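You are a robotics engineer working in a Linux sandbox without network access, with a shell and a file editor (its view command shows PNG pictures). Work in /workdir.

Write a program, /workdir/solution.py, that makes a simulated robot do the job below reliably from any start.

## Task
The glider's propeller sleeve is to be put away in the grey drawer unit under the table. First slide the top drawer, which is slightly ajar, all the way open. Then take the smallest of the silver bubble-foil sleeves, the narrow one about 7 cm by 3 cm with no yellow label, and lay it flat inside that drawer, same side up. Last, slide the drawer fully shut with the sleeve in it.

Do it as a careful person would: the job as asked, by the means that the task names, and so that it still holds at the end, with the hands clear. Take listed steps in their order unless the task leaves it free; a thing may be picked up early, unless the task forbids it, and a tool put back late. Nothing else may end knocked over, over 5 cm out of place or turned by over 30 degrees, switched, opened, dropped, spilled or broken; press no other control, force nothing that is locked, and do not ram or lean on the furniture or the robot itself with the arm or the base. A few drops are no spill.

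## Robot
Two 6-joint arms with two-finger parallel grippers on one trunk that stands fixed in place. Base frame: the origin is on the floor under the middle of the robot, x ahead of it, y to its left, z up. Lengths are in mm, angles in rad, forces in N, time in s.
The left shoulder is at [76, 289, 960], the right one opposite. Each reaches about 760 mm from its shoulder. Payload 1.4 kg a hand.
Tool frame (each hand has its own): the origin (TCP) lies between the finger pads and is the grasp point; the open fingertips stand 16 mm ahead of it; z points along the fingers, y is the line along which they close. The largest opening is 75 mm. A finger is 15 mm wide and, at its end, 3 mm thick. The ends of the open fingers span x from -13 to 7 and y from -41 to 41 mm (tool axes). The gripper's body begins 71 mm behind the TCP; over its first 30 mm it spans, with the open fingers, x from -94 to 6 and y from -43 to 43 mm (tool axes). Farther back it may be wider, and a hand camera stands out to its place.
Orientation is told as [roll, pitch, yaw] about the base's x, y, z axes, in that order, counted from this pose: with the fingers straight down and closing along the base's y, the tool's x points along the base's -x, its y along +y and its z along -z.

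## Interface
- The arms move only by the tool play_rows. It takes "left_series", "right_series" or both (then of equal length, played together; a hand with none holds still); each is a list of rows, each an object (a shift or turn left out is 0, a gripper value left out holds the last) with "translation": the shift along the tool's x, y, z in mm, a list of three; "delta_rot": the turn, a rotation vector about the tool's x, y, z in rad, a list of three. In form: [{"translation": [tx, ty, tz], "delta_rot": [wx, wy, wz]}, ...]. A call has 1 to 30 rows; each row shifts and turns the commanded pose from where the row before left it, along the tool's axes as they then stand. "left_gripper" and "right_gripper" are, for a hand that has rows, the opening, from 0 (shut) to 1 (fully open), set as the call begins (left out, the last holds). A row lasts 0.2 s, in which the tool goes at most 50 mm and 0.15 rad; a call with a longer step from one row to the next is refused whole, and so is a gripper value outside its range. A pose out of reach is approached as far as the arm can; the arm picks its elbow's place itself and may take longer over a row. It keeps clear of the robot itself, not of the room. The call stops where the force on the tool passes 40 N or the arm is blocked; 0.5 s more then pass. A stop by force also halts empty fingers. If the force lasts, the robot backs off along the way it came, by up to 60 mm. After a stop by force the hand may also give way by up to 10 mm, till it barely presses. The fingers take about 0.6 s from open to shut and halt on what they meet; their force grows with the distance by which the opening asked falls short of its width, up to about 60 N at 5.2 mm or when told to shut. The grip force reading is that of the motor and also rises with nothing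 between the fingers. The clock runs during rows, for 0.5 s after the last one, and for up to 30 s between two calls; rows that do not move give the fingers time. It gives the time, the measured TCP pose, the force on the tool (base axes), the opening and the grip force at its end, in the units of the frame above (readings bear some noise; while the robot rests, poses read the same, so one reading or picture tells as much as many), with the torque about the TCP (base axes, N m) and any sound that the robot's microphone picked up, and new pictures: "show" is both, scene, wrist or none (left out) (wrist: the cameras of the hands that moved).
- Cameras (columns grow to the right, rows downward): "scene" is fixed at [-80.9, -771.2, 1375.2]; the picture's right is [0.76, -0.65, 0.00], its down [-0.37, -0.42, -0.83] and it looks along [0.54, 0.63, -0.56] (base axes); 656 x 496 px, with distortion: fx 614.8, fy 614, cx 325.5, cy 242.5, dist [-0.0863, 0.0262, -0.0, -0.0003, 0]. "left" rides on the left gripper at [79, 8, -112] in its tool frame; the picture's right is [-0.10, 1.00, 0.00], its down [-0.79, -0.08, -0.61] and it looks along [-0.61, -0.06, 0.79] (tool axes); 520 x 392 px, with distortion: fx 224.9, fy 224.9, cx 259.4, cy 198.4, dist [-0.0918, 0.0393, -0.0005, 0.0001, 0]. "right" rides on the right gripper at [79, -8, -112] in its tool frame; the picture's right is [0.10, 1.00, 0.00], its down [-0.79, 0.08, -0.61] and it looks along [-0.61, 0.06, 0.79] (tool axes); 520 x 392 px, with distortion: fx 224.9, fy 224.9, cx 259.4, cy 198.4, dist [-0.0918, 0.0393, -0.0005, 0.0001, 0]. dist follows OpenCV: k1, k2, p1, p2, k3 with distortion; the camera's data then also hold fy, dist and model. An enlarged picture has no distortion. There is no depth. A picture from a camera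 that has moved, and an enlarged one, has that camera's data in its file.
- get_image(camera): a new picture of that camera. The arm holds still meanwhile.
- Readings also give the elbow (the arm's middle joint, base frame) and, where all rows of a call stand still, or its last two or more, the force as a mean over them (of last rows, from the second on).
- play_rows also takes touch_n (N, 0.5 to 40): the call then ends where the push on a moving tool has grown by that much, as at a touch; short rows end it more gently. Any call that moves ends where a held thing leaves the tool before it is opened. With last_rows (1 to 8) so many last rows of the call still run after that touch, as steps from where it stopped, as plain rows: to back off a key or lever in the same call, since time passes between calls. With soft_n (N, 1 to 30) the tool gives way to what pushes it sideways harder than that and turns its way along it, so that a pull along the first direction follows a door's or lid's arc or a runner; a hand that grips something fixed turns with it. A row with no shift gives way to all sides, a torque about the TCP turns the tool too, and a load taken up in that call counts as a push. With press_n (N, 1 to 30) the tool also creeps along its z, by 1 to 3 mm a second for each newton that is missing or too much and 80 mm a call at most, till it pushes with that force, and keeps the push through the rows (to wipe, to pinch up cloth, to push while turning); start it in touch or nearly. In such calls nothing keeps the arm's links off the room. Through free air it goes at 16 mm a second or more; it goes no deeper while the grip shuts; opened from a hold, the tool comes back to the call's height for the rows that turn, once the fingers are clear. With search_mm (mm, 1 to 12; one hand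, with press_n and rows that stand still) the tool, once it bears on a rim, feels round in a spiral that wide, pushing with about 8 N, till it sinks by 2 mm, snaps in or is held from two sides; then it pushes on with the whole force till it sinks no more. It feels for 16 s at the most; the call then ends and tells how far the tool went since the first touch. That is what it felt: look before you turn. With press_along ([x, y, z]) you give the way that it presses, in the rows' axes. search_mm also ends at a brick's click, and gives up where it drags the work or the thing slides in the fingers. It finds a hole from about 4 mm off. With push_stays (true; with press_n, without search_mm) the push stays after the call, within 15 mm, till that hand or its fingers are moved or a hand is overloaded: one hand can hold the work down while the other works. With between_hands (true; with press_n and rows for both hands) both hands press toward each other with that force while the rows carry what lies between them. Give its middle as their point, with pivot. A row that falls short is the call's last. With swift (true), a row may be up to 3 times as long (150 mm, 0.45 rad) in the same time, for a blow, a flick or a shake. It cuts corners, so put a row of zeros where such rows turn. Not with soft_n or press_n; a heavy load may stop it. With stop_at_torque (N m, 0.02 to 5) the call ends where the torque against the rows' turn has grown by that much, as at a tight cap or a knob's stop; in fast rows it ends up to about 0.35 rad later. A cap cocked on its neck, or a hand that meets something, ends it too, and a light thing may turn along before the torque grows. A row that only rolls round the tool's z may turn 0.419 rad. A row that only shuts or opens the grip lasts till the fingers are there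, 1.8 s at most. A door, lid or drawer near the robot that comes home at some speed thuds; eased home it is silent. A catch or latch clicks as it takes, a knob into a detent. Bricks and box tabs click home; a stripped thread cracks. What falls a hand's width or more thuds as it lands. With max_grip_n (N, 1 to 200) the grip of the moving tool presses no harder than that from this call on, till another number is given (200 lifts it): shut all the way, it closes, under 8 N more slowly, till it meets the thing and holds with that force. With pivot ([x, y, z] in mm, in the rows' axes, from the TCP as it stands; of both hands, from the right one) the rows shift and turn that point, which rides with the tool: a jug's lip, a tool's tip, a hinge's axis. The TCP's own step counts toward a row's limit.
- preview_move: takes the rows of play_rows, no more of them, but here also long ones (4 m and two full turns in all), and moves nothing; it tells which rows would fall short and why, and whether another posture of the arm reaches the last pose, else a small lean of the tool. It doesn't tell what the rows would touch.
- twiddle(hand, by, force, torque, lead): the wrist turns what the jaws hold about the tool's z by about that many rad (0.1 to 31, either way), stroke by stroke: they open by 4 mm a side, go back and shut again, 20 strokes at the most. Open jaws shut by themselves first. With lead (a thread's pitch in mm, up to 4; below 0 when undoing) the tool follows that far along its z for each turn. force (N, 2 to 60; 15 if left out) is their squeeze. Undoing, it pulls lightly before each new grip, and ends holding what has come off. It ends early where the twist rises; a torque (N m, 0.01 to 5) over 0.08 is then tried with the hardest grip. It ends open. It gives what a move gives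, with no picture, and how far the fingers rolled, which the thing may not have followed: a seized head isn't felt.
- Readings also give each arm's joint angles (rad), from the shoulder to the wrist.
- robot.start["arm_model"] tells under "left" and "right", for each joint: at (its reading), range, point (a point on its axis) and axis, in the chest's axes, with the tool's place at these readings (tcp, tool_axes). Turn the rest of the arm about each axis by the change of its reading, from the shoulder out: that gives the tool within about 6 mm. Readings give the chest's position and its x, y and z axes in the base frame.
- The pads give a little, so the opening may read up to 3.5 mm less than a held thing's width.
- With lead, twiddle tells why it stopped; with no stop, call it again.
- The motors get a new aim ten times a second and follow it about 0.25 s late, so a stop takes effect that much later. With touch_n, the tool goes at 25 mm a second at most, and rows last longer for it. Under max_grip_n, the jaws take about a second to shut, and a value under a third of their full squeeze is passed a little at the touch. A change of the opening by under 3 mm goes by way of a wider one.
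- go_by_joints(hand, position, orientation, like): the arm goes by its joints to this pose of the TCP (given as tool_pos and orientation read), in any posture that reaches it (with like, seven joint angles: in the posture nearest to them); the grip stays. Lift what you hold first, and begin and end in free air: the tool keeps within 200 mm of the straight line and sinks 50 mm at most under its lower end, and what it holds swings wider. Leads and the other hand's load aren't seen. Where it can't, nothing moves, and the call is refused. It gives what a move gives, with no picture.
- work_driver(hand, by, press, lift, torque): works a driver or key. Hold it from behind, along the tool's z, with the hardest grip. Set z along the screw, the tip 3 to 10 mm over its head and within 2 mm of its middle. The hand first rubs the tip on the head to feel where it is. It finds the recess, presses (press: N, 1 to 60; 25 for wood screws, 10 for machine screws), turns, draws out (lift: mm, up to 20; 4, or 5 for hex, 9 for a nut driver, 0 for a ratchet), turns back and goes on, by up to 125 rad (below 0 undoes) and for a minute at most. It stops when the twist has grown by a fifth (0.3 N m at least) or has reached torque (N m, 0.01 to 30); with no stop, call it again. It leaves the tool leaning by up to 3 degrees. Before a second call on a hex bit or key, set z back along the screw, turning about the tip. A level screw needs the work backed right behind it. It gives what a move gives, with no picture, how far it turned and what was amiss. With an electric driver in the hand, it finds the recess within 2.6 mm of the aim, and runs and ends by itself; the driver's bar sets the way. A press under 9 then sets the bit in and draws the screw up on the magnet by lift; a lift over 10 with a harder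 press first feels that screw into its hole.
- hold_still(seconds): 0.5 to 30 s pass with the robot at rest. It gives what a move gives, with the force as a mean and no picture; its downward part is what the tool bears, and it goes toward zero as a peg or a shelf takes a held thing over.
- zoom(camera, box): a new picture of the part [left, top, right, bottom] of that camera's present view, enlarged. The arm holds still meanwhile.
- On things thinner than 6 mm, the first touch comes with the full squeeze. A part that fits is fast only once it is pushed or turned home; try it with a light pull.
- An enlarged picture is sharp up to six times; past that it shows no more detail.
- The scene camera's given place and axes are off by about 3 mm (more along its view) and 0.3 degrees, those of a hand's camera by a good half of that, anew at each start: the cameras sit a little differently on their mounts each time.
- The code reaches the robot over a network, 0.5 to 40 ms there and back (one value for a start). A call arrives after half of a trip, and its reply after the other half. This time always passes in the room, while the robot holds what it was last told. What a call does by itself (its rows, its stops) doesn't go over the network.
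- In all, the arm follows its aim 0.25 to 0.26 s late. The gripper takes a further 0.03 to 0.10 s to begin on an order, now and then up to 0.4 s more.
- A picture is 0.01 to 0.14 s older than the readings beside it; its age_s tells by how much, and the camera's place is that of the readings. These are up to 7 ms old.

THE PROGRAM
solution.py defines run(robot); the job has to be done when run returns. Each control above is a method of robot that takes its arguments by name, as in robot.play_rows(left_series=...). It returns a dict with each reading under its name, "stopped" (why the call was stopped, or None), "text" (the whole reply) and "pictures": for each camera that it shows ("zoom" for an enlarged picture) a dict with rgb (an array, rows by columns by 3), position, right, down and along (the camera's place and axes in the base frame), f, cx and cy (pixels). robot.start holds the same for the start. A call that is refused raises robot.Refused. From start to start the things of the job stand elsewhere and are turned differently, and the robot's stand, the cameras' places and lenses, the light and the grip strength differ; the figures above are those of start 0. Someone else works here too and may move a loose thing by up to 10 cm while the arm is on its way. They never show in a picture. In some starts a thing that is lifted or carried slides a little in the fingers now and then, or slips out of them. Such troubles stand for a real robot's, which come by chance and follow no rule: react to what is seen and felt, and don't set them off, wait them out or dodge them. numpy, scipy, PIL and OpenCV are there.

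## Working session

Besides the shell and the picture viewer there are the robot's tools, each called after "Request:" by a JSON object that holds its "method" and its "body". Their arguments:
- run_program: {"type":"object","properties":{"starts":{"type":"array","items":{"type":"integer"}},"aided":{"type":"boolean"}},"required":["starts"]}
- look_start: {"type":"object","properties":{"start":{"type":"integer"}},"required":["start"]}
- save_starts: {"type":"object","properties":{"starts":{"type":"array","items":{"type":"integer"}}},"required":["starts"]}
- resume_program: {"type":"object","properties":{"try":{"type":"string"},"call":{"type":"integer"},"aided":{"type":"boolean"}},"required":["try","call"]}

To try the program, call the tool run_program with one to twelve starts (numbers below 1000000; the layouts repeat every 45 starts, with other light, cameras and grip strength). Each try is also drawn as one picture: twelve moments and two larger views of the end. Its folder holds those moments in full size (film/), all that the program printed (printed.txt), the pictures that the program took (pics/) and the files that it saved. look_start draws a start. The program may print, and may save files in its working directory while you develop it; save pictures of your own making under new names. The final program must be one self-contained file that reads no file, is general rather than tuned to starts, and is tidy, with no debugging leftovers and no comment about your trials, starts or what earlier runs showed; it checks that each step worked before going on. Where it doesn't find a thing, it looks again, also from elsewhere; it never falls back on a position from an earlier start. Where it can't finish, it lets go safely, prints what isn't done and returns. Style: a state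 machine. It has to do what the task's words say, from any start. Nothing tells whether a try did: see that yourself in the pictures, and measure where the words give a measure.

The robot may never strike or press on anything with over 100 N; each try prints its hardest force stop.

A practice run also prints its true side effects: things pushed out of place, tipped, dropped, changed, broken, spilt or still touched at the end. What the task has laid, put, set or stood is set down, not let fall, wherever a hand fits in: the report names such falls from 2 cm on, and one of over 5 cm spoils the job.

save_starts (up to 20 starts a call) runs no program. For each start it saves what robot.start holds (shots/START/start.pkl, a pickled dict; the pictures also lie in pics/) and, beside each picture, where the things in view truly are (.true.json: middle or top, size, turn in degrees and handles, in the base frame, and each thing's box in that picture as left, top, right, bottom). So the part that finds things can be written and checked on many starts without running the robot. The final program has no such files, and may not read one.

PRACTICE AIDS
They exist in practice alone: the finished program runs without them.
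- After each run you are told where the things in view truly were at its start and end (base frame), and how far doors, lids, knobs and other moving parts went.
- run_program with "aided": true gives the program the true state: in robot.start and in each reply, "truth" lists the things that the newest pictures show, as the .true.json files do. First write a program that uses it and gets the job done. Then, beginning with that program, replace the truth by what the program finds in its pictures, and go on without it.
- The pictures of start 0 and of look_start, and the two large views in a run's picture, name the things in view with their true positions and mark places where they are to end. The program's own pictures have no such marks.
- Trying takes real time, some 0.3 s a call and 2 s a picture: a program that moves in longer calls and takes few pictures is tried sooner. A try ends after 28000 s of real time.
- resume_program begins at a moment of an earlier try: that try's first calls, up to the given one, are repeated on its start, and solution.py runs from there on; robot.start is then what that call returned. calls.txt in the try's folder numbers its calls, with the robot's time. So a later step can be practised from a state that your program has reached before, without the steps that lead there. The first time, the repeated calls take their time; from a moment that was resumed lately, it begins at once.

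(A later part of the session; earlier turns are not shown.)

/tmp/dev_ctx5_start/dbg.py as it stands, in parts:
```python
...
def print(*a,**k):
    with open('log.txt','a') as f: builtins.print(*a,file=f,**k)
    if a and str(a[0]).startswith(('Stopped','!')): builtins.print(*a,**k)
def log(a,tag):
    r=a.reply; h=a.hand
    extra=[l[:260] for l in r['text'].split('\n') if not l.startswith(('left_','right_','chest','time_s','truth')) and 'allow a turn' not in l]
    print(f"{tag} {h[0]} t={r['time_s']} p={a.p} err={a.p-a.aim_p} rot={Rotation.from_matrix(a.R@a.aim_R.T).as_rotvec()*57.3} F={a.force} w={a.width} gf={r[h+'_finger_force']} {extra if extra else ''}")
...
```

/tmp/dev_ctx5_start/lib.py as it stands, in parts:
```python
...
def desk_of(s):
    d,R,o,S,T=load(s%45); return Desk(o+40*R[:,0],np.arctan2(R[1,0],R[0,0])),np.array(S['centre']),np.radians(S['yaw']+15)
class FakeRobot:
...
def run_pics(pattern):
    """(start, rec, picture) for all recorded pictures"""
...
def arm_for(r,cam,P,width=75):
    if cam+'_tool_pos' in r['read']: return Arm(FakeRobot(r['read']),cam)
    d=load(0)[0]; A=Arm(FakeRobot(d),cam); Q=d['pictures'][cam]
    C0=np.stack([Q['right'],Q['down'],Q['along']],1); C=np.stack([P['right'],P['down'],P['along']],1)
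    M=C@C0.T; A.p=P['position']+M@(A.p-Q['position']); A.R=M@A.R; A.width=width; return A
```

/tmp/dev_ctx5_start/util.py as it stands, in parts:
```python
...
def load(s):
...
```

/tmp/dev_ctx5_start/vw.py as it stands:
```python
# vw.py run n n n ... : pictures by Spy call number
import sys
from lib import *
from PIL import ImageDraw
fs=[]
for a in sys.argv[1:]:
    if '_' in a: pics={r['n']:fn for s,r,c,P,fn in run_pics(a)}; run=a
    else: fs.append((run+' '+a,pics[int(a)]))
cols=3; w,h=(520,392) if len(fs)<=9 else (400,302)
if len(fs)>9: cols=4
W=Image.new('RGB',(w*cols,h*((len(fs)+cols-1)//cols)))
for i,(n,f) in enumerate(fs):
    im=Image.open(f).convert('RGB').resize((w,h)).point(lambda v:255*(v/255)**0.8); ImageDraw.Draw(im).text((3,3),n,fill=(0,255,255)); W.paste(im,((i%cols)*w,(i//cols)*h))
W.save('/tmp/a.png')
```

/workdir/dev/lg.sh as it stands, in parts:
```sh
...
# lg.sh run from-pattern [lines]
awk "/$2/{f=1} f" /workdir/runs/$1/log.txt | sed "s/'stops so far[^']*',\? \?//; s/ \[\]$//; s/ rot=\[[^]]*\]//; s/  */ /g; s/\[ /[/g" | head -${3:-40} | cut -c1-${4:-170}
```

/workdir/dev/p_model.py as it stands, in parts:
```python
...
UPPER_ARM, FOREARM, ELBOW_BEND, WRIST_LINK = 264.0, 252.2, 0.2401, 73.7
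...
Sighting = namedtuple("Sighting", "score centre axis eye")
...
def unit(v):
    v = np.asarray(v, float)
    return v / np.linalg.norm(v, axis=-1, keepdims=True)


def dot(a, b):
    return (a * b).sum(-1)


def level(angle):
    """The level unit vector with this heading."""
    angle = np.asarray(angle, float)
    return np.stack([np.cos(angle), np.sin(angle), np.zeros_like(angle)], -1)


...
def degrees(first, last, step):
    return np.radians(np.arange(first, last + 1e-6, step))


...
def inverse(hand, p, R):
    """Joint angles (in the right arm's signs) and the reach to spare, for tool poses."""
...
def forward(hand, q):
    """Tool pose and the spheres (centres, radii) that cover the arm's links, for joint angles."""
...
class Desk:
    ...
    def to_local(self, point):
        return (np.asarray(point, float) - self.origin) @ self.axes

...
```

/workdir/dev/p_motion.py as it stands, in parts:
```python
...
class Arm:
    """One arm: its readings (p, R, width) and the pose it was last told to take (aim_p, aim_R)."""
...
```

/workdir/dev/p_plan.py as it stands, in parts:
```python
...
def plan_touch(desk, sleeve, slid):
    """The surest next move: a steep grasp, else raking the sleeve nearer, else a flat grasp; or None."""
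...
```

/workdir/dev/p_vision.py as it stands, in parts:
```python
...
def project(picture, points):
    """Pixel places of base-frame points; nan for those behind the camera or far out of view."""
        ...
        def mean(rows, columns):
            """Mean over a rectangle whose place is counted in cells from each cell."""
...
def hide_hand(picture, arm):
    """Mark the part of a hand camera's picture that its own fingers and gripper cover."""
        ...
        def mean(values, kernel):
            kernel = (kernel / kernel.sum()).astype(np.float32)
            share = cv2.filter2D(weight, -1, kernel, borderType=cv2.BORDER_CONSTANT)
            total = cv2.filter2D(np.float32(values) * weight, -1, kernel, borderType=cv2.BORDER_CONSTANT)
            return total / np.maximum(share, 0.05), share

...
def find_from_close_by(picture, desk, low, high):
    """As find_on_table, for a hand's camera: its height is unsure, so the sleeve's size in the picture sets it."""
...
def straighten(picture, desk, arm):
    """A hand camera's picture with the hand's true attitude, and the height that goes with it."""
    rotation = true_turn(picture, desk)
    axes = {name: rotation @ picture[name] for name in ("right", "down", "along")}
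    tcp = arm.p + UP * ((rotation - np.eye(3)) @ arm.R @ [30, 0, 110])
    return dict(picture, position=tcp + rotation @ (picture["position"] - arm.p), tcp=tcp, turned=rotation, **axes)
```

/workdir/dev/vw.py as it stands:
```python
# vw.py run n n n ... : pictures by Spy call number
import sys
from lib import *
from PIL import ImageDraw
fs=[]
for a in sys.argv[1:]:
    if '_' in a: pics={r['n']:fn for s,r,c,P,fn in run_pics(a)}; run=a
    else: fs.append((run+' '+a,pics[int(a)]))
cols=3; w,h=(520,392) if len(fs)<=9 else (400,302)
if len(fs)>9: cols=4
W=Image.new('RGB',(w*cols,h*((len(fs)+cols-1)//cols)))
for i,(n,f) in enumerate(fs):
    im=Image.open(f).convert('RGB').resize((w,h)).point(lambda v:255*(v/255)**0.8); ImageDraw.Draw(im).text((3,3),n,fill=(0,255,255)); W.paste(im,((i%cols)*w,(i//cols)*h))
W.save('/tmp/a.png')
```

```bash
cd /workdir/dev && cat > sm.py <<'E'
import glob,re,sys
for f in sorted(glob.glob(f'/workdir/runs/{sys.argv[1]}/log.txt')):
    st='';pl='';out=[];last='';lean={};odo=[];slid=None
    for l in open(f):
        if l.startswith('=='): st=l.split()[1]; slid=float(l.split()[3])
        if 'plan_stroke' in l or 'plan_grasp' in l or 'plan_rake' in l: pl=re.sub(r'\[.*?\] ','',l.strip()[5:])[:60]
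        m=re.search(r'pic \d+ \S+ \S+ (\(.*\))? ?([\d.]+)?$',l.strip())
        if m:
            if m[1]: last=m[1]
            if m[2]: odo.append(round(slid-float(m[2])))
        for m in re.finditer(r'the (\w+) ([\w ]+?) leant on ([\w \']+), up to (\d+)',l):
            k=(st,pl,m[2]); lean[k]=max(lean.get(k,0),int(m[4]))
        m=re.search(r'\(row (\d+): (.*?); short by ([\d.]+) mm and ([\d.]+)',l)
        if m and len(sys.argv)>2: out.append(f'   short {st[:5]} [{pl}] {l.split()[0]} row {m[1]} {m[2][4:24]} {m[3]} {m[4]}')
    print(f.split('/')[3],last,'odo',min(odo or [0]),max(odo or [0]),lean or ''); [print(o) for o in out]
E
python3 sm.py '028*' v; awk '/== find_sleeve/{f=1} /== lay_down/{f=0} f' /workdir/runs/028_start129/log.txt | sed "s/'stops so far[^']*',\? \?//; s/ \[\]$//; s/ rot=\[[^]]*\]//; s/  */ /g; s/\[ /[/g" | cut -c1-140 | head -75
```

```text
028_start113 ([448.0, 13.0, 583.0], 133.0, 0) odo 0 7 
028_start118 ([526.0, -1.0, 583.0], 13.0, 0) odo 0 3 
   short open_ [stroke wall left 208->445 True head -0 pitch 60 roll 0] 1r row 1 arm would meet the r 5.0 0.0
028_start119 ([329.0, 76.0, 583.0], 47.0, 0) odo 0 5 
028_start120 ([325.0, 75.0, 583.0], 120.0, 0) odo 0 10 
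028_start122 ([388.0, -21.0, 583.0], 163.0, 0) odo 0 7 
   short open_ [stroke wall right 302->342 False head 0 pitch 70 roll 0] 1r row 1 arm can't take that  0.0 0.052
   short open_ [stroke wall right 322->445 True head 0 pitch 60 roll 0] 1r row 1 arm would meet the r 6.0 0.0
028_start124 ([378.0, 144.0, 583.0], -87.0, 0) odo 0 0 
028_start127 ([501.0, 72.0, 583.0], -32.0, 0) odo 0 5 
028_start128 ([371.0, 169.0, 583.0], 95.0, 0) odo 0 2 
   short open_ [stroke handle left 40->380 False head 45 pitch 55 roll 90] 1r row 1 arm can't take that  0.0 0.07
   short open_ [stroke wall left 358->445 True head 45 pitch 60 roll 0] 1r row 1 arm would meet the r 5.0 0.0
   short shut_ [stroke panel left 162->0 True head 45 pitch 25 roll 90] 26r row 26 arm would meet the r 3.0 0.0
028_start129 ([517.0, 22.0, 583.0], -10.0, 0) odo 0 4 
028_start130 ([358.0, 211.0, 583.0], -99.0, 0) odo 0 9 
   short open_ [stroke wall left 362->445 True head 45 pitch 60 roll 0] 1r row 1 arm would meet the r 6.0 0.0
028_start132 ([336.0, 26.0, 583.0], 62.0, 0) odo 0 3 
   short finis [stroke panel right 55->0 True head 45 pitch 25 roll -90] 27r row 27 arm would meet the r 5.0 0.017
028_start99 ([532.0, 41.0, 583.0], -21.0, 0) odo -2 6 
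== find_sleeve slid 445
 17r r t=95.0 p=[145.3 -300. 990.3] err=[3.4 0.1 3.3] F=[0.6 2.8 2. ] w=74.9 gf=0.1 
 pic 67 find_sleeve ['scene'] ([699.0, 144.0, 804.0], -28.0, 0) 445.0
 match_sleeve 0.90 [698.6 148.9 804.5] 150 elev 37
== approach slid 445
 plan_grasp left [687.4 155.3 816.4] head -30 pitch 46 roll 0
 22r l t=100.5 p=[686.4 158.6 873.3] err=[-1. 3.3 -5.1] F=[12.5 -1.5 0.9] w=74.9 gf=0.0 
 pic 73 approach ['left'] ([699.0, 144.0, 804.0], -28.0, 0) 445.0
 true_turn [-1.2 -6.8 0. ]
 match_sleeve 0.74 [713.6 151.9 804.5] 150 elev 28
 match_sleeve 0.87 [740.9 137.8 804.5] 150 elev 27
 pic 74 approach ['scene'] ([699.0, 144.0, 804.0], -28.0, 0) 445.0
 match_sleeve 0.87 [698.6 148.9 804.5] 150 elev 37
 fuse [717. 151.1 804.5]
 jaw tilt 1.7 sag -12
== touch_down slid 445
 10r l t=107.8 p=[706.8 155.4 821.8] err=[4.6 -2.7 10.3] F=[3. -0.8 -0.8] w=74.9 gf=0.1 
 1r l t=108.5 p=[706.2 155.6 819.6] err=[4. -2.5 13.1] F=[-4.3 -0.2 0.3] w=74.9 gf=0.0 
 1r l t=109.2 p=[701.2 157.4 800.4] err=[-1. -0.7 -1.1] F=[3.5 -0.8 0.6] w=74.9 gf=0.1 
 1r l t=110.0 p=[708.3 156.1 814.6] err=[6.1 -2. 18.1] F=[-4.1 0.7 1.7] w=74.9 gf=0.1 
 1r l t=110.7 p=[704.2 157.3 798.2] err=[2. -0.8 6.7] F=[-10. 0.8 1. ] w=74.9 gf=0.0 
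 1r l t=111.4 p=[704.2 156.9 798.1] err=[2. -1.2 11.6] F=[-8.9 2.6 1.8] w=74.9 gf=0.1 
 1r l t=112.2 p=[703.6 156.9 797.7] err=[1.4 -1.2 16.2] F=[-13.6 2.5 3.7] w=74.9 gf=0.1 
 pic 83 touch_down ['left'] ([699.0, 144.0, 804.0], -28.0, 0) 445.0
 true_turn [-0.7 -6.8 -0.2]
 jaw tilt 1.4 sag -12
 match_sleeve 0.77 [737. 145.7 804.5] 150 elev 7
 match_sleeve 0.85 [750. 138.8 804.5] 158 elev 7
 9r l t=115.9 p=[695.9 158.2 828.6] err=[-1.6 -0.7 -15.9] F=[5.4 -1. -1.8] w=74.9 gf=0.0 
== approach slid 445
 plan_grasp None
 plan_rake left [781.1 149.1 808.9] head 7 pitch 34 roll -90 pull [-143. -38.3 0. ]
 21r l t=122.0 p=[781.3 150.8 869.4] err=[0.6 1.6 -1.5] F=[6. -0.8 -1.1] w=0.0 gf=37.2 
 pic 89 approach ['left'] ([699.0, 144.0, 804.0], -28.0, 0) 445.0
 true_turn [-1.1 -6.3 -0.2]
 match_sleeve 0.75 [756. 131.3 804.5] 150 elev 51
 match_sleeve 0.92 [772.2 143.5 804.5] 150 elev 50
 pic 90 approach ['scene'] ([699.0, 144.0, 804.0], -28.0, 0) 445.0
 match_sleeve 0.90 [698.9 147.7 804.5] 150 elev 37
 fuse [772.2 143.5 804.5]
 jaw tilt -50.2 sag -26
== approach slid 445
 plan_grasp None
 plan_rake left [781. 163.7 808.9] head 8 pitch 34 roll -90 pull [-125.9 -125.9 0. ]
 1r l t=125.8 p=[782.2 158.2 873. ] err=[1.2 -5.5 2.1] F=[-6.8 1.2 0.3] w=0.0 gf=37.6 
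 pic 94 approach ['left'] ([699.0, 144.0, 804.0], -28.0, 0) 445.0
 true_turn [-0.8 -5.5 -0.4]
 match_sleeve 0.79 [745.2 140.5 804.5] 150 elev 55
 match_sleeve 0.92 [753.9 150.6 804.5] 150 elev 55
 pic 95 approach ['scene'] ([699.0, 144.0, 804.0], -28.0, 0) 445.0
 match_sleeve 0.90 [698.7 147.9 804.5] 150 elev 37
 fuse [753.9 150.6 804.5]
 jaw tilt -50.5 sag -34
== touch_down slid 445
 14r l t=131.3 p=[769.6 165. 844.2] err=[7. -5.8 61.6] F=[-11.5 1.8 1.7] w=0.0 gf=0.0 ['stopped in row 12 (left hand): the force on the tool
 1r l t=132.1 p=[766.8 165.6 839. ] err=[-2.8 0.6 -0.2] F=[-11.6 2.6 1.8] w=0.0 gf=0.0
 1r l t=132.8 p=[770.3 164.9 842.4] err=[0.7 -0.1 8.2] F=[-9.8 1.8 1.7] w=0.0 gf=0.0
 1r l t=133.5 p=[770.8 164.3 838.9] err=[1.2 -0.7 9.7] F=[-6.5 0.9 1.9] w=0.0 gf=0.0
 1r l t=134.3 p=[770.6 164.4 831.8] err=[1. -0.6 7.6] F=[-5.9 1.5 1.9] w=0.0 gf=0.2
 1r l t=135.0 p=[771.8 165. 829.7] err=[2.2 0. 10.5] F=[1.5 -1.8 0.7] w=0.0 gf=0.1
 1r l t=135.7 p=[771. 165. 823.3] err=[1.4 0. 9.1] F=[-4.6 0.3 1.8] w=0.0 gf=0.1
 1r l t=136.5 p=[770.6 164.4 816.9] err=[1. -0.6 7.7] F=[-7.3 0.5 2.5] w=0.0 gf=0.0
 1r l t=137.2 p=[771.2 164.3 814.6] err=[1.6 -0.7 10.4] F=[-12.4 1.7 2.9] w=0.0 gf=0.1
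 1r l t=137.9 p=[770.5 164.5 808.3] err=[0.9 -0.5 9.1] F=[-6. 1.8 2.5] w=0.0 gf=0.1
 1r l t=138.7 p=[770.6 164.9 803.7] err=[1. -0.1 9.5] F=[-6. 1.3 1.7] w=0.0 gf=0.1
 1r l t=139.4 p=[771. 164.8 797. ] err=[1.4 -0.2 7.8] F=[-7.5 1.6 2.7] w=0.0 gf=0.0
 1r l t=140.2 p=[771.3 164. 795.2] err=[1.7 -1. 11. ] F=[-9. 1.3 3.1] w=0.0 gf=0.1
 1r l t=140.9 p=[770.6 164.7 787.2] err=[1. -0.3 8. ] F=[-6. 1.1 2.1] w=0.0 gf=0.1
 1r l t=141.6 p=[770.9 164.5 782.8] err=[1.3 -0.5 8.6] F=[-6.7 0.9 2.6] w=0.0 gf=0.0
 1r l t=142.4 p=[772. 164.1 781.2] err=[2.4 -0.9 12. ] F=[-9. 1.8 3.1] w=0.0 gf=0.0
 1r l t=143.1 p=[774.2 164.3 781.7] err=[4.6 -0.7 17.5] F=[-12.2 3.3 5.6] w=0.0 gf=0.4
== rake slid 445
 1r l t=143.8 p=[773.8 164.4 782.2] err=[4.2 -0.6 11. ] F=[-1.1 -1.1 1. ] w=0.0 gf=1.0
 20r l t=148.4 p=[657.3 41.4 788.6] err=[13.6 2.3 17.4] F=[7. -3.7 -2.8] w=0.0 gf=0.0
 3r l t=149.5 p=[653.4 43.7 789.9] err=[2.6 -2.5 -1.3] F=[4.5 -2.5 -3.2] w=0.0 gf=0.0
```

```bash
cd /workdir/dev && python3 vw.py 028_start129 73 74 83 89 90 94; awk '/== rake/{f=1} /== lay_down/{f=0} f' /workdir/runs/028_start129/log.txt | sed "s/'stops so far[^']*',\? \?//; s/ \[\]$//; s/ rot=\[[^]]*\]//; s/  */ /g; s/\[ /[/g" | grep -v "^ 1r" | cut -c1-140 | head -45
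```

```text
== rake slid 445
 20r l t=148.4 p=[657.3 41.4 788.6] err=[13.6 2.3 17.4] F=[7. -3.7 -2.8] w=0.0 gf=0.0
 3r l t=149.5 p=[653.4 43.7 789.9] err=[2.6 -2.5 -1.3] F=[4.5 -2.5 -3.2] w=0.0 gf=0.0
 8r l t=151.7 p=[640.9 45.9 843.2] err=[4.1 1. -3.4] F=[5.1 -2.5 -3.5] w=0.0 gf=0.1
 pic 119 rake ['left'] ([626.0, 60.0, 804.0], -42.0, 0) 445.0
 true_turn [-2.7 -5.7 -0. ]
 match_sleeve 0.57 [635.8 48.5 804.5] 143 elev 37
 match_sleeve 0.91 [656.8 73.2 804.5] 135 elev 37
== approach slid 445
 plan_grasp left [653.3 76.6 816.4] head -45 pitch 46 roll 0
 24r l t=160.3 p=[652.4 74.3 878.6] err=[-0.9 -2.3 0.2] F=[10.6 -3. 0.3] w=74.5 gf=0.0
 pic 123 approach ['left'] ([626.0, 60.0, 804.0], -42.0, 0) 445.0
 true_turn [-1.9 -6.7 -0.3]
 match_sleeve 0.75 [635.8 80.6 804.5] 135 elev 38
 match_sleeve 0.90 [654.4 57.9 804.5] 135 elev 37
 pic 124 approach ['scene'] ([626.0, 60.0, 804.0], -42.0, 0) 445.0
 match_sleeve 0.88 [625.3 64.1 804.5] 135 elev 40
 fuse [647.8 66.3 804.5]
 jaw tilt 3.2 sag -26
== touch_down slid 445
 11r l t=164.7 p=[646.5 69.2 807.5] err=[2.1 -0.6 9.4] F=[2.5 -0.4 1.7] w=74.5 gf=0.2
 pic 131 touch_down ['left'] ([626.0, 60.0, 804.0], -42.0, 0) 445.0
 true_turn [-2.1 -6.8 -0.2]
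 jaw tilt 1.0 sag -26
 match_sleeve 0.76 [640.8 63.8 804.5] 135 elev 8
 match_sleeve 0.86 [648. 54.6 804.5] 135 elev 8
 7r l t=171.2 p=[641.2 70.8 816.6] err=[-3.2 1. -15.5] F=[-0.1 0.2 -3.2] w=74.5 gf=0.1
== touch_down slid 445
 7r l t=174.3 p=[647.8 60.1 806.8] err=[3.3 2.1 8.7] F=[-6.7 2.9 1.9] w=74.5 gf=0.0
 pic 140 touch_down ['left'] ([626.0, 60.0, 804.0], -42.0, 0) 445.0
 true_turn [-2.1 -6.8 -0.1]
 jaw tilt -0.2 sag -26
 match_sleeve 0.78 [641. 56.6 804.5] 135 elev 9
 match_sleeve 0.86 [645.9 51.8 804.5] 143 elev 9
== pick_up slid 445
 8r l t=185.4 p=[651.1 57.6 795.9] err=[6.6 -0.4 13.8] F=[-2.6 0.9 3. ] w=17.9 gf=13.9
 7r l t=187.3 p=[642.3 60.5 814.6] err=[-2.2 2.5 -17.5] F=[2.9 -0.8 -1.9] w=17.9 gf=13.5
```

View /tmp/a.png

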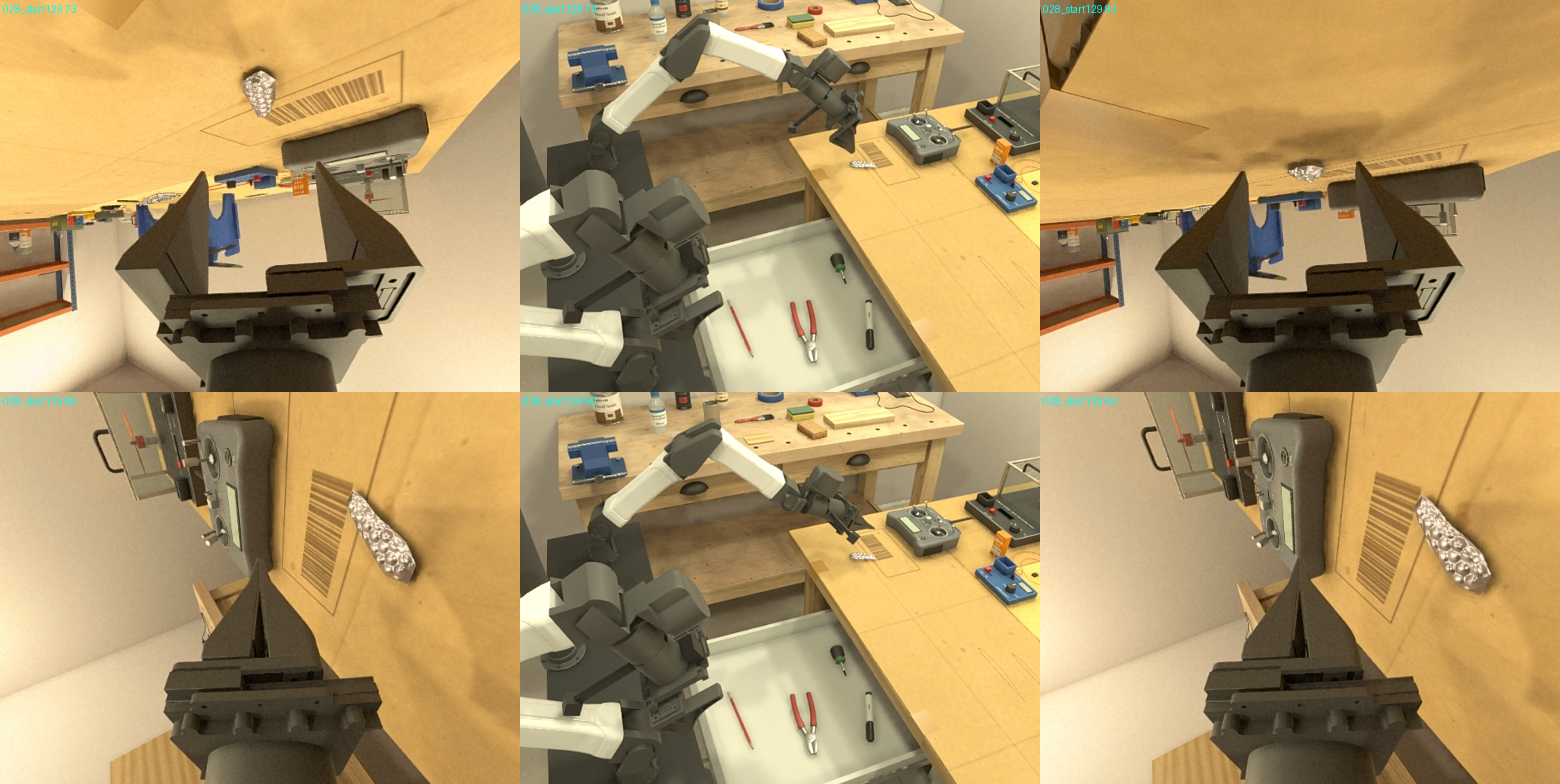

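```bash
cd /workdir/dev && cat > t_ov.py <<'E'
from lib import *
import sys
from PIL import ImageDraw
run=sys.argv[1]; want=[int(a) for a in sys.argv[3:]]; hand=sys.argv[2]; ims=[]
for s,r,c,P,fn in run_pics(run):
    if r['n'] in want and c=='scene':
        A=Arm(FakeRobot(r['read']),hand); im=Image.open(fn).convert('RGB')
        mid=project(P,A.p); box=[int(mid[0]-110),int(mid[1]-110),int(mid[0]+70),int(mid[1]+60)]
        im=im.crop(box).resize((540,510),Image.LANCZOS).point(lambda v:255*(v/255)**0.7); D=ImageDraw.Draw(im)
        def mark(p,col):
            u=(project(P,p)+0.5-box[:2])*3; D.ellipse([u[0]-3,u[1]-3,u[0]+3,u[1]+3],outline=col)
        for sd in (-1,1): mark(A.p+A.R@[0,sd*A.width/2,16],'red')
        mark(A.p+A.R@[88,0,-125],'cyan'); mark(np.array(r['truth']['padded propeller sleeve']['centre']),'blue')
        for cc in forward(hand,inverse(hand,A.p,A.R)[0])[2][10:]: mark(cc,'green')
        ims.append(im); print(r['n'],A.p,P['position'].round(),P['along'].round(2),P['right'].round(2))
W=Image.new('RGB',(540*len(ims),510))
for i,im in enumerate(ims): W.paste(im,(540*i,0))
W.save('/tmp/a.png')
E
python3 t_ov.py 028_start129 left 74 90 124
```

```text
74 [687.7 157.9 869.1] [ 140. -742. 1589.] [ 0.3  0.7 -0.7] [ 0.9 -0.3  0. ]
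90 [780.3 150.8 863.8] [ 140. -742. 1589.] [ 0.3  0.7 -0.7] [ 0.9 -0.3  0. ]
124 [653.3  74.1 879.7] [ 140. -742. 1589.] [ 0.3  0.7 -0.7] [ 0.9 -0.3  0. ]
```

View /tmp/a.png

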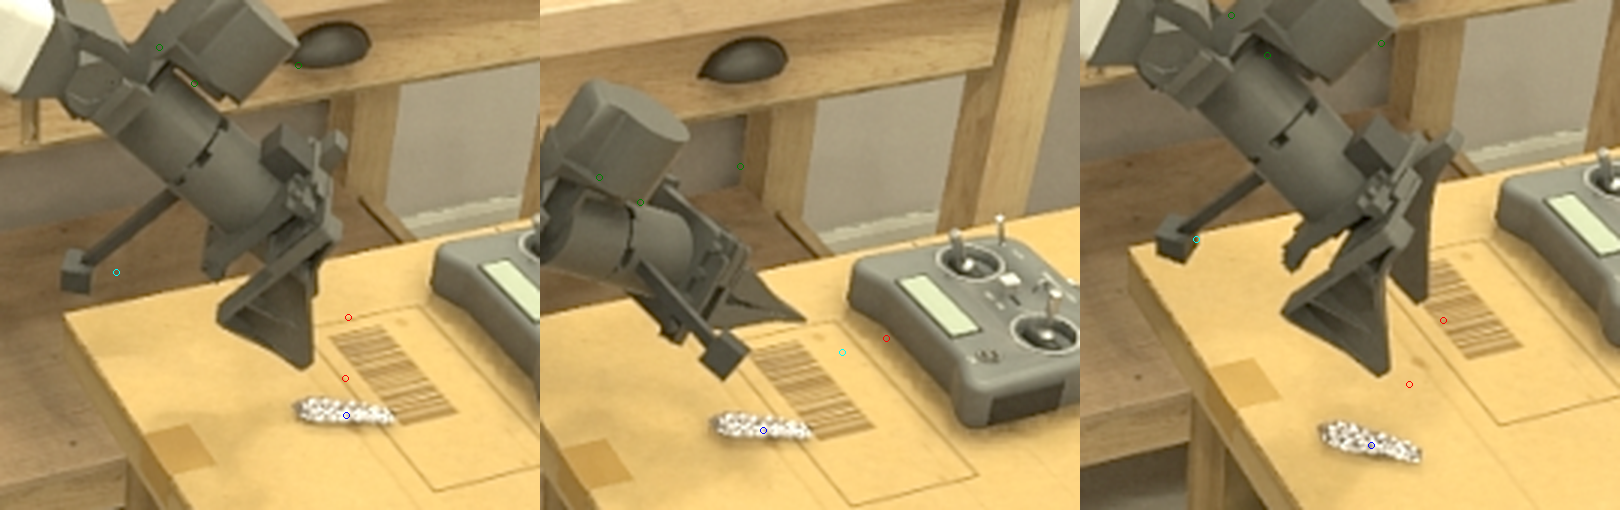

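```bash
cd /workdir/dev && cat > t_ov2.py <<'E'
from lib import *
import sys
from PIL import ImageDraw
np.set_printoptions(precision=1,suppress=True,linewidth=200)
hand=sys.argv[1]; ims=[]; jobs=[]
for a in sys.argv[2:]:
    if '_' in a: run=a
    else: jobs.append((run,int(a)))
for run,n in jobs:
  for s,r,c,P,fn in run_pics(run):
    if r['n']==n and c=='scene':
        A=Arm(FakeRobot(r['read']),hand); im=Image.open(fn).convert('RGB').point(lambda v:255*(v/255)**0.7); D=ImageDraw.Draw(im)
        def mark(p,col):
            u=project(P,p)
            if np.isfinite(u).all(): D.ellipse([u[0]-3,u[1]-3,u[0]+3,u[1]+3],fill=col)
        for sd in (-1,1): mark(A.p+A.R@[0,sd*A.width/2,16],'red')
        mark(A.p+A.R@[88,0,-125],'cyan'); q=inverse(hand,A.p,A.R)[0]
        for cc in forward(hand,q)[2]: mark(cc,'lime')
        mark(np.array(r['read'][hand+'_elbow']),'magenta')
        ims.append(im); print(run,r['n'],A.p,'ik',q*57.3,'read',np.array(r['read'][hand+'_joint angles'])*57.3,json.load(open(fn[:-4]+'.json')).get('age_s'))
W=Image.new('RGB',(656*2,496*((len(ims)+1)//2)))
for i,im in enumerate(ims): W.paste(im,(656*(i%2),496*(i//2)))
W.save('/tmp/a.png')
E
python3 t_ov2.py left 028_start129 74 90 95 124; grep -n "" /workdir/runs/028_start129/calls.txt | sed -n 84,97p
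```

```text
028_start129 74 [687.7 157.9 869.1] ik [-10.3  69.5  28.8  40.5  76.9  13.7] read [ 10.3  69.4   0.   29.   40.4  76.9 -13.6] 0.07
028_start129 90 [780.3 150.8 863.8] ik [ -11.9   81.2   22.    23.2  105.3 -100.5] read [ 11.9  81.3   0.   21.7  23.4 105.3 100.4] 0.062
028_start129 95 [781.  158.8 877. ] ik [ -11.3   76.6   29.5   18.9  105.4 -100.4] read [ 11.3  76.3   0.   30.2  18.5 105.4 100.4] 0.105
028_start129 124 [653.3  74.1 879.7] ik [-17.3  65.3  34.9  39.3  71.2  20.4] read [ 17.3  65.1   0.   35.3  39.   71.2 -20.4] 0.1
84:84 115.9 s play_rows
85:85 116.9 s hold_still
86:86 122.0 s play_rows
87:87 123.1 s hold_still
88:88 124.1 s hold_still
89:89 124.1 s get_image
90:90 124.5 s get_image
91:91 125.8 s play_rows
92:92 126.8 s hold_still
93:93 127.8 s hold_still
94:94 127.8 s get_image
95:95 128.2 s get_image
96:96 131.3 s play_rows
97:97 132.1 s play_rows
```

View /tmp/a.png

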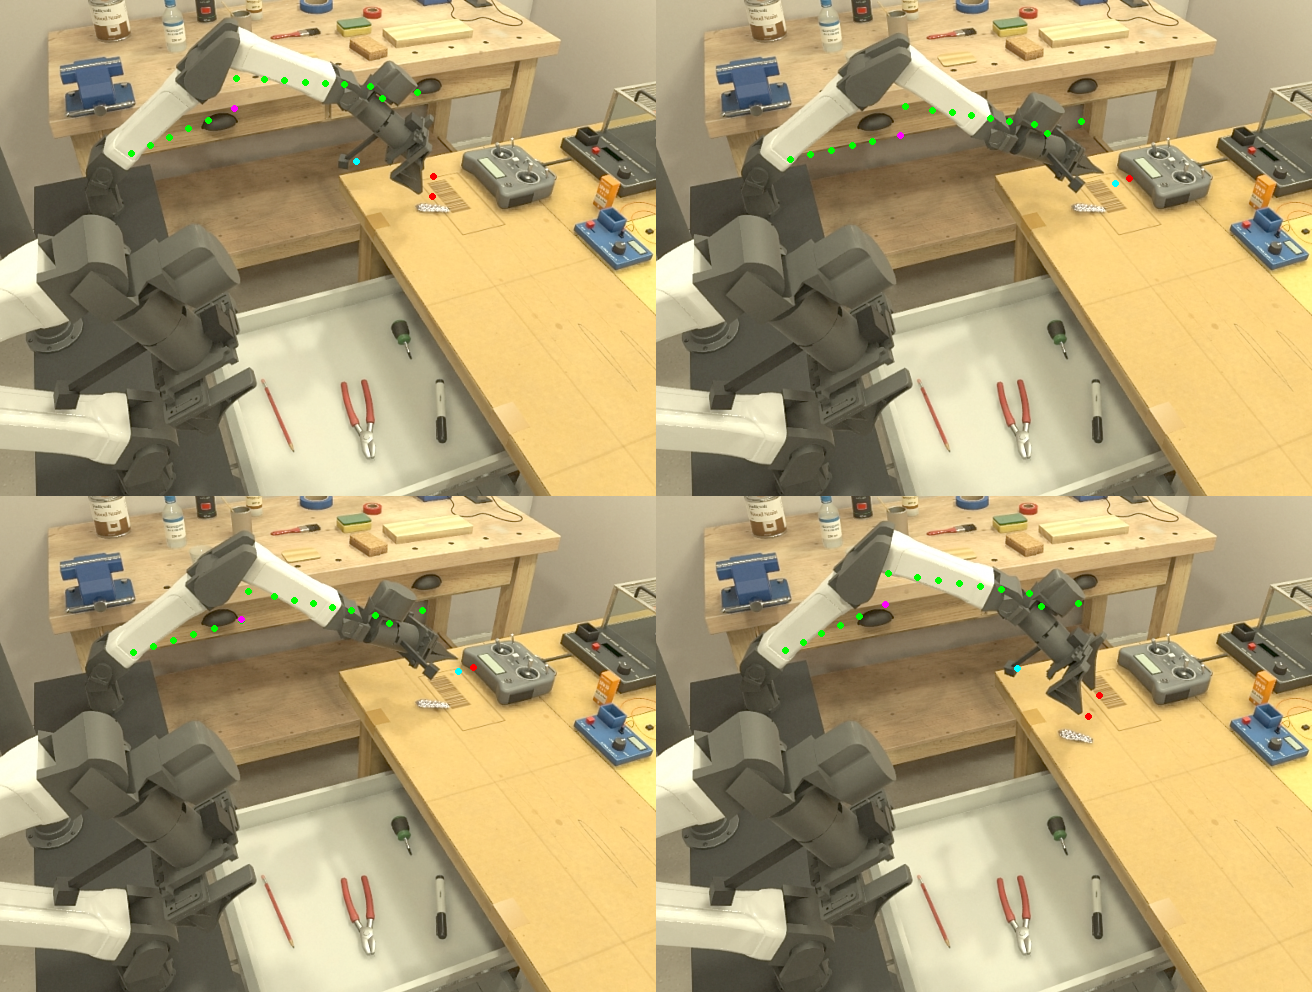

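```bash
cd /workdir/dev && cat > t_short.py <<'E'
from lib import *
from multiprocessing import Pool
def one(run):
    out=[]
    for s,r,c,P,fn in run_pics(run):
        if c=='scene' or r['tag'] not in ('approach','touch_down','rake'): continue
        t=r['truth'].get('padded propeller sleeve')
        if not t or t['centre'][2]<790: continue
        desk=desk_of(s)[0]; A=arm_for(r,c,P); T=np.array(t['centre'],float)
        Q=straighten(hide_hand(P,A),desk,A); loc=desk.to_local(T)
        f=find_from_close_by(Q,desk,loc-100,loc+100)
        if not f or f.score<0.7: continue
        q,slack=inverse(c,A.p,A.R); rv=Rotation.from_matrix(Q['turned']).as_rotvec()
        d=f.centre-T; dz=(f.eye-P['position'])[2]
        out.append((run,r['n'],r['tag'],c,slack,np.degrees(q[2]-ELBOW_BEND),np.degrees(np.arcsin(-A.R[2,2])),np.degrees(dot(rv,level(q[0]+np.pi/2))),np.degrees(rv[2]),dot(d,level(q[0])),dot(d,level(q[0]+np.pi/2)),dz,np.degrees(np.arcsin(unit(f.eye-f.centre)[2])),q))
    return out
if __name__=='__main__':
    runs=[os.path.basename(os.path.dirname(f)) for f in sorted(glob.glob('/workdir/runs/02*/rec.pkl'))]
    with Pool(2) as P: R=[x for o in P.map(one,runs) for x in o]
    pickle.dump(R,open('/tmp/short.pkl','wb')); print(len(R))
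E
time python3 t_short.py && python3 - <<'E'
import pickle,numpy as np, matplotlib
E
python3 - <<'E'
import pickle,numpy as np
R=pickle.load(open('/tmp/short.pkl','rb'))
a=np.array([r[4:13] for r in R]); ok=a[:,8]>14
print('slack bins x pitch-error bins: radial shortfall mean/sd/max (n)')
for lo,hi in ((-9,4),(4,8),(8,14),(14,25),(25,50),(50,999)):
    row=f'{lo:3d}-{hi:3d} '
    for l2,h2 in ((-12,-4),(-4,-1.5),(-1.5,1.5),(1.5,4),(4,12)):
        m=ok&(a[:,0]>=lo)&(a[:,0]<hi)&(a[:,3]>=l2)&(a[:,3]<h2)
        row+=f'| {a[m,5].mean():4.0f} {a[m,5].std():3.0f} {a[m,5].max():4.0f} ({m.sum():2d}) ' if m.any() else '|        -          '
    print(row)
E
```

```text
203
slack bins x pitch-error bins: radial shortfall mean/sd/max (n)
 -9-  4 |   71   0   71 ( 1) |        -          |    3   5    8 ( 9) |   12   4   18 ( 7) |   18   0   18 ( 1) 
  4-  8 |   26  15   54 ( 7) |        -          |    5   4   13 (16) |    5   3   10 ( 3) |   18   7   27 ( 5) 
  8- 14 |    6  14   27 ( 8) |    5   4   10 ( 3) |    5   3    9 ( 7) |    6   3    9 ( 8) |    9   7   21 ( 4) 
 14- 25 |   10   4   13 ( 3) |    4   2    6 ( 4) |    6   5   21 (16) |    5   4   12 (12) |   11   3   15 ( 3) 
 25- 50 |        -          |        -          |    5   4    8 (10) |    3   1    5 ( 7) |   10   1   11 ( 2) 
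 50-999 |   15   4   21 ( 3) |   -2   0   -2 ( 1) |    2   5   11 (33) |    3   2    5 ( 3) |    4   5   10 ( 4) 
real	0m52.114s
user	1m40.120s
sys	0m0.808s
Traceback (most recent call last):
  File "<stdin>", line 1, in <module>
ModuleNotFoundError: No module named 'matplotlib'
```

```bash
cd /workdir/dev && python3 - <<'E'
import pickle,numpy as np
R=pickle.load(open('/tmp/short.pkl','rb'))
seen=set()
for r in R:
    if r[4]<15 and abs(r[7])>3.5 and r[12]>14 and (r[0][3:],round(r[4]/2),round(r[6]/5)) not in seen:
        seen.add((r[0][3:],round(r[4]/2),round(r[6]/5)))
        print(r[0],r[1],r[2][:4],r[3][0],'slack %.0f bend %.0f pitch %.0f perr %.1f yaw %.1f | short %.0f side %.0f dz %.0f elev %.0f'%r[4:13])
E
cat > t_slack.py <<'E'
from lib import *
from multiprocessing import Pool
def one(s):
    desk,c,ax=desk_of(s); sl=Sighting(1,c,ax,None); out=f'{s} '
    for n in range(4):
        g=plan_touch(desk,sl,445)
        if g is None: return out+'NONE'
        out+=f"{'rake' if g.pull is not None else 'grasp'} {g.hand[0]} p{np.degrees(np.arcsin(-g.R[2,2])):.0f} s{inverse(g.hand,g.p,g.R)[1]:.0f} "
        if g.pull is None: break
        sl=sl._replace(centre=sl.centre+g.pull-8*unit(g.pull))
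    return out
if __name__=='__main__':
  with Pool(2) as P: print(' | '.join(P.map(one,range(45))))
E
python3 t_slack.py
```

```text
022_start41 68 appr l slack 9 bend 21 pitch 45 perr -6.8 yaw -1.0 | short 7 side 2 dz 11 elev 36
022_start41 83 appr l slack 14 bend 27 pitch 45 perr -6.4 yaw -1.2 | short 4 side 7 dz 5 elev 22
022_start41 89 appr l slack 9 bend 21 pitch 33 perr -5.2 yaw -0.9 | short 18 side 9 dz 19 elev 46
022_start41 108 appr l slack 5 bend 17 pitch 39 perr -5.0 yaw -1.1 | short 18 side 9 dz 19 elev 55
022_start41 111 appr l slack 6 bend 17 pitch 34 perr -5.2 yaw -0.8 | short 22 side 7 dz 19 elev 43
022_start41 129 appr l slack 10 bend 23 pitch 49 perr -4.1 yaw -1.5 | short 5 side 8 dz 9 elev 36
022_start41 143 appr l slack 9 bend 21 pitch 53 perr -3.6 yaw -2.0 | short 10 side 13 dz 2 elev 27
022_start41 146 appr l slack 12 bend 24 pitch 46 perr -6.8 yaw -1.4 | short 7 side -2 dz 9 elev 33
022_start41 159 appr l slack 6 bend 18 pitch 46 perr -6.9 yaw -1.3 | short 11 side -5 dz 6 elev 24
022_start41 164 touc l slack 4 bend 15 pitch 45 perr -6.6 yaw -1.2 | short 19 side -5 dz 3 elev 14
023_start41 70 appr l slack 9 bend 21 pitch 46 perr -8.6 yaw -0.8 | short -26 side 26 dz -5 elev 40
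024_start1 55 appr r slack 6 bend 18 pitch 47 perr 4.3 yaw 0.9 | short 8 side -1 dz 0 elev 29
024_start4 105 appr r slack 10 bend 23 pitch 46 perr 9.4 yaw 2.2 | short 21 side 6 dz -13 elev 27
024_start4 108 appr r slack 4 bend 15 pitch 45 perr 7.8 yaw 2.9 | short 27 side 6 dz -15 elev 34
024_start4 115 touc r slack 8 bend 20 pitch 47 perr 5.7 yaw 3.6 | short 13 side 9 dz -5 elev 31
024_start4 120 appr r slack 6 bend 18 pitch 47 perr 7.2 yaw 2.4 | short 19 side 7 dz -6 elev 25
025_start33 73 appr l slack 12 bend 25 pitch 40 perr 4.6 yaw 0.3 | short 4 side -14 dz -13 elev 42
025_start33 109 appr l slack 4 bend 14 pitch 49 perr 4.5 yaw 0.5 | short 18 side -7 dz -9 elev 23
025_start4 86 appr r slack 12 bend 25 pitch 40 perr 5.1 yaw 2.7 | short 3 side 10 dz -13 elev 61
025_start4 102 appr r slack 12 bend 24 pitch 46 perr 4.1 yaw 2.5 | short 8 side 6 dz -4 elev 33
027_start113 72 appr l slack 10 bend 22 pitch 69 perr -3.7 yaw 0.9 | short 2 side -4 dz -2 elev 52
028_start129 73 appr l slack 4 bend 15 pitch 47 perr -6.9 yaw -0.1 | short 42 side 1 dz 7 elev 27
028_start129 89 appr l slack 1 bend 8 pitch 35 perr -6.4 yaw -0.4 | short 71 side 14 dz 24 elev 50
028_start129 94 appr l slack 5 bend 16 pitch 34 perr -5.5 yaw -0.6 | short 54 side 17 dz 21 elev 55
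028_start129 123 appr l slack 9 bend 21 pitch 46 perr -6.9 yaw -0.5 | short 27 side 7 dz 11 elev 37
0 grasp l p54 s31  | 1 rake r p40 s29 grasp r p46 s17  | 2 rake l p34 s4 rake l p28 s19 grasp l p22 s12  | 3 grasp l p82 s17  | 4 rake l p28 s18 grasp r p46 s19  | 5 grasp l p46 s16  | 6 grasp r p14 s3  | 7 grasp l p82 s92  | 8 rake l p40 s21 grasp l p46 s18  | 9 grasp l p66 s29  | 10 grasp l p82 s57  | 11 grasp r p46 s26  | 12 grasp l p82 s83  | 13 grasp l p54 s21  | 14 grasp l p66 s19  | 15 rake l p34 s8 grasp l p46 s11  | 16 grasp l p54 s18  | 17 rake l p28 s2 grasp r p54 s20  | 18 grasp r p74 s24  | 19 grasp l p82 s109  | 20 grasp l p14 s7  | 21 rake l p40 s61 grasp l p46 s20  | 22 grasp l p66 s24  | 23 grasp l p70 s25  | 24 grasp l p82 s130  | 25 grasp l p82 s61  | 26 rake l p40 s20 grasp l p50 s18  | 27 grasp l p82 s75  | 28 grasp l p46 s16  | 29 grasp l p82 s171  | 30 grasp l p82 s126  | 31 grasp l p50 s20  | 32 grasp l p46 s16  | 33 rake l p40 s11 grasp l p58 s24  | 34 grasp l p82 s168  | 35 rake r p34 s8 rake r p34 s7 grasp r p58 s28  | 36 rake l p40 s18 grasp l p50 s18  | 37 grasp l p46 s13  | 38 grasp l p82 s82  | 39 grasp l p46 s18  | 40 grasp l p82 s83  | 41 grasp l p46 s13  | 42 grasp l p82 s149  | 43 grasp l p46 s17  | 44 grasp l p62 s89 
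```

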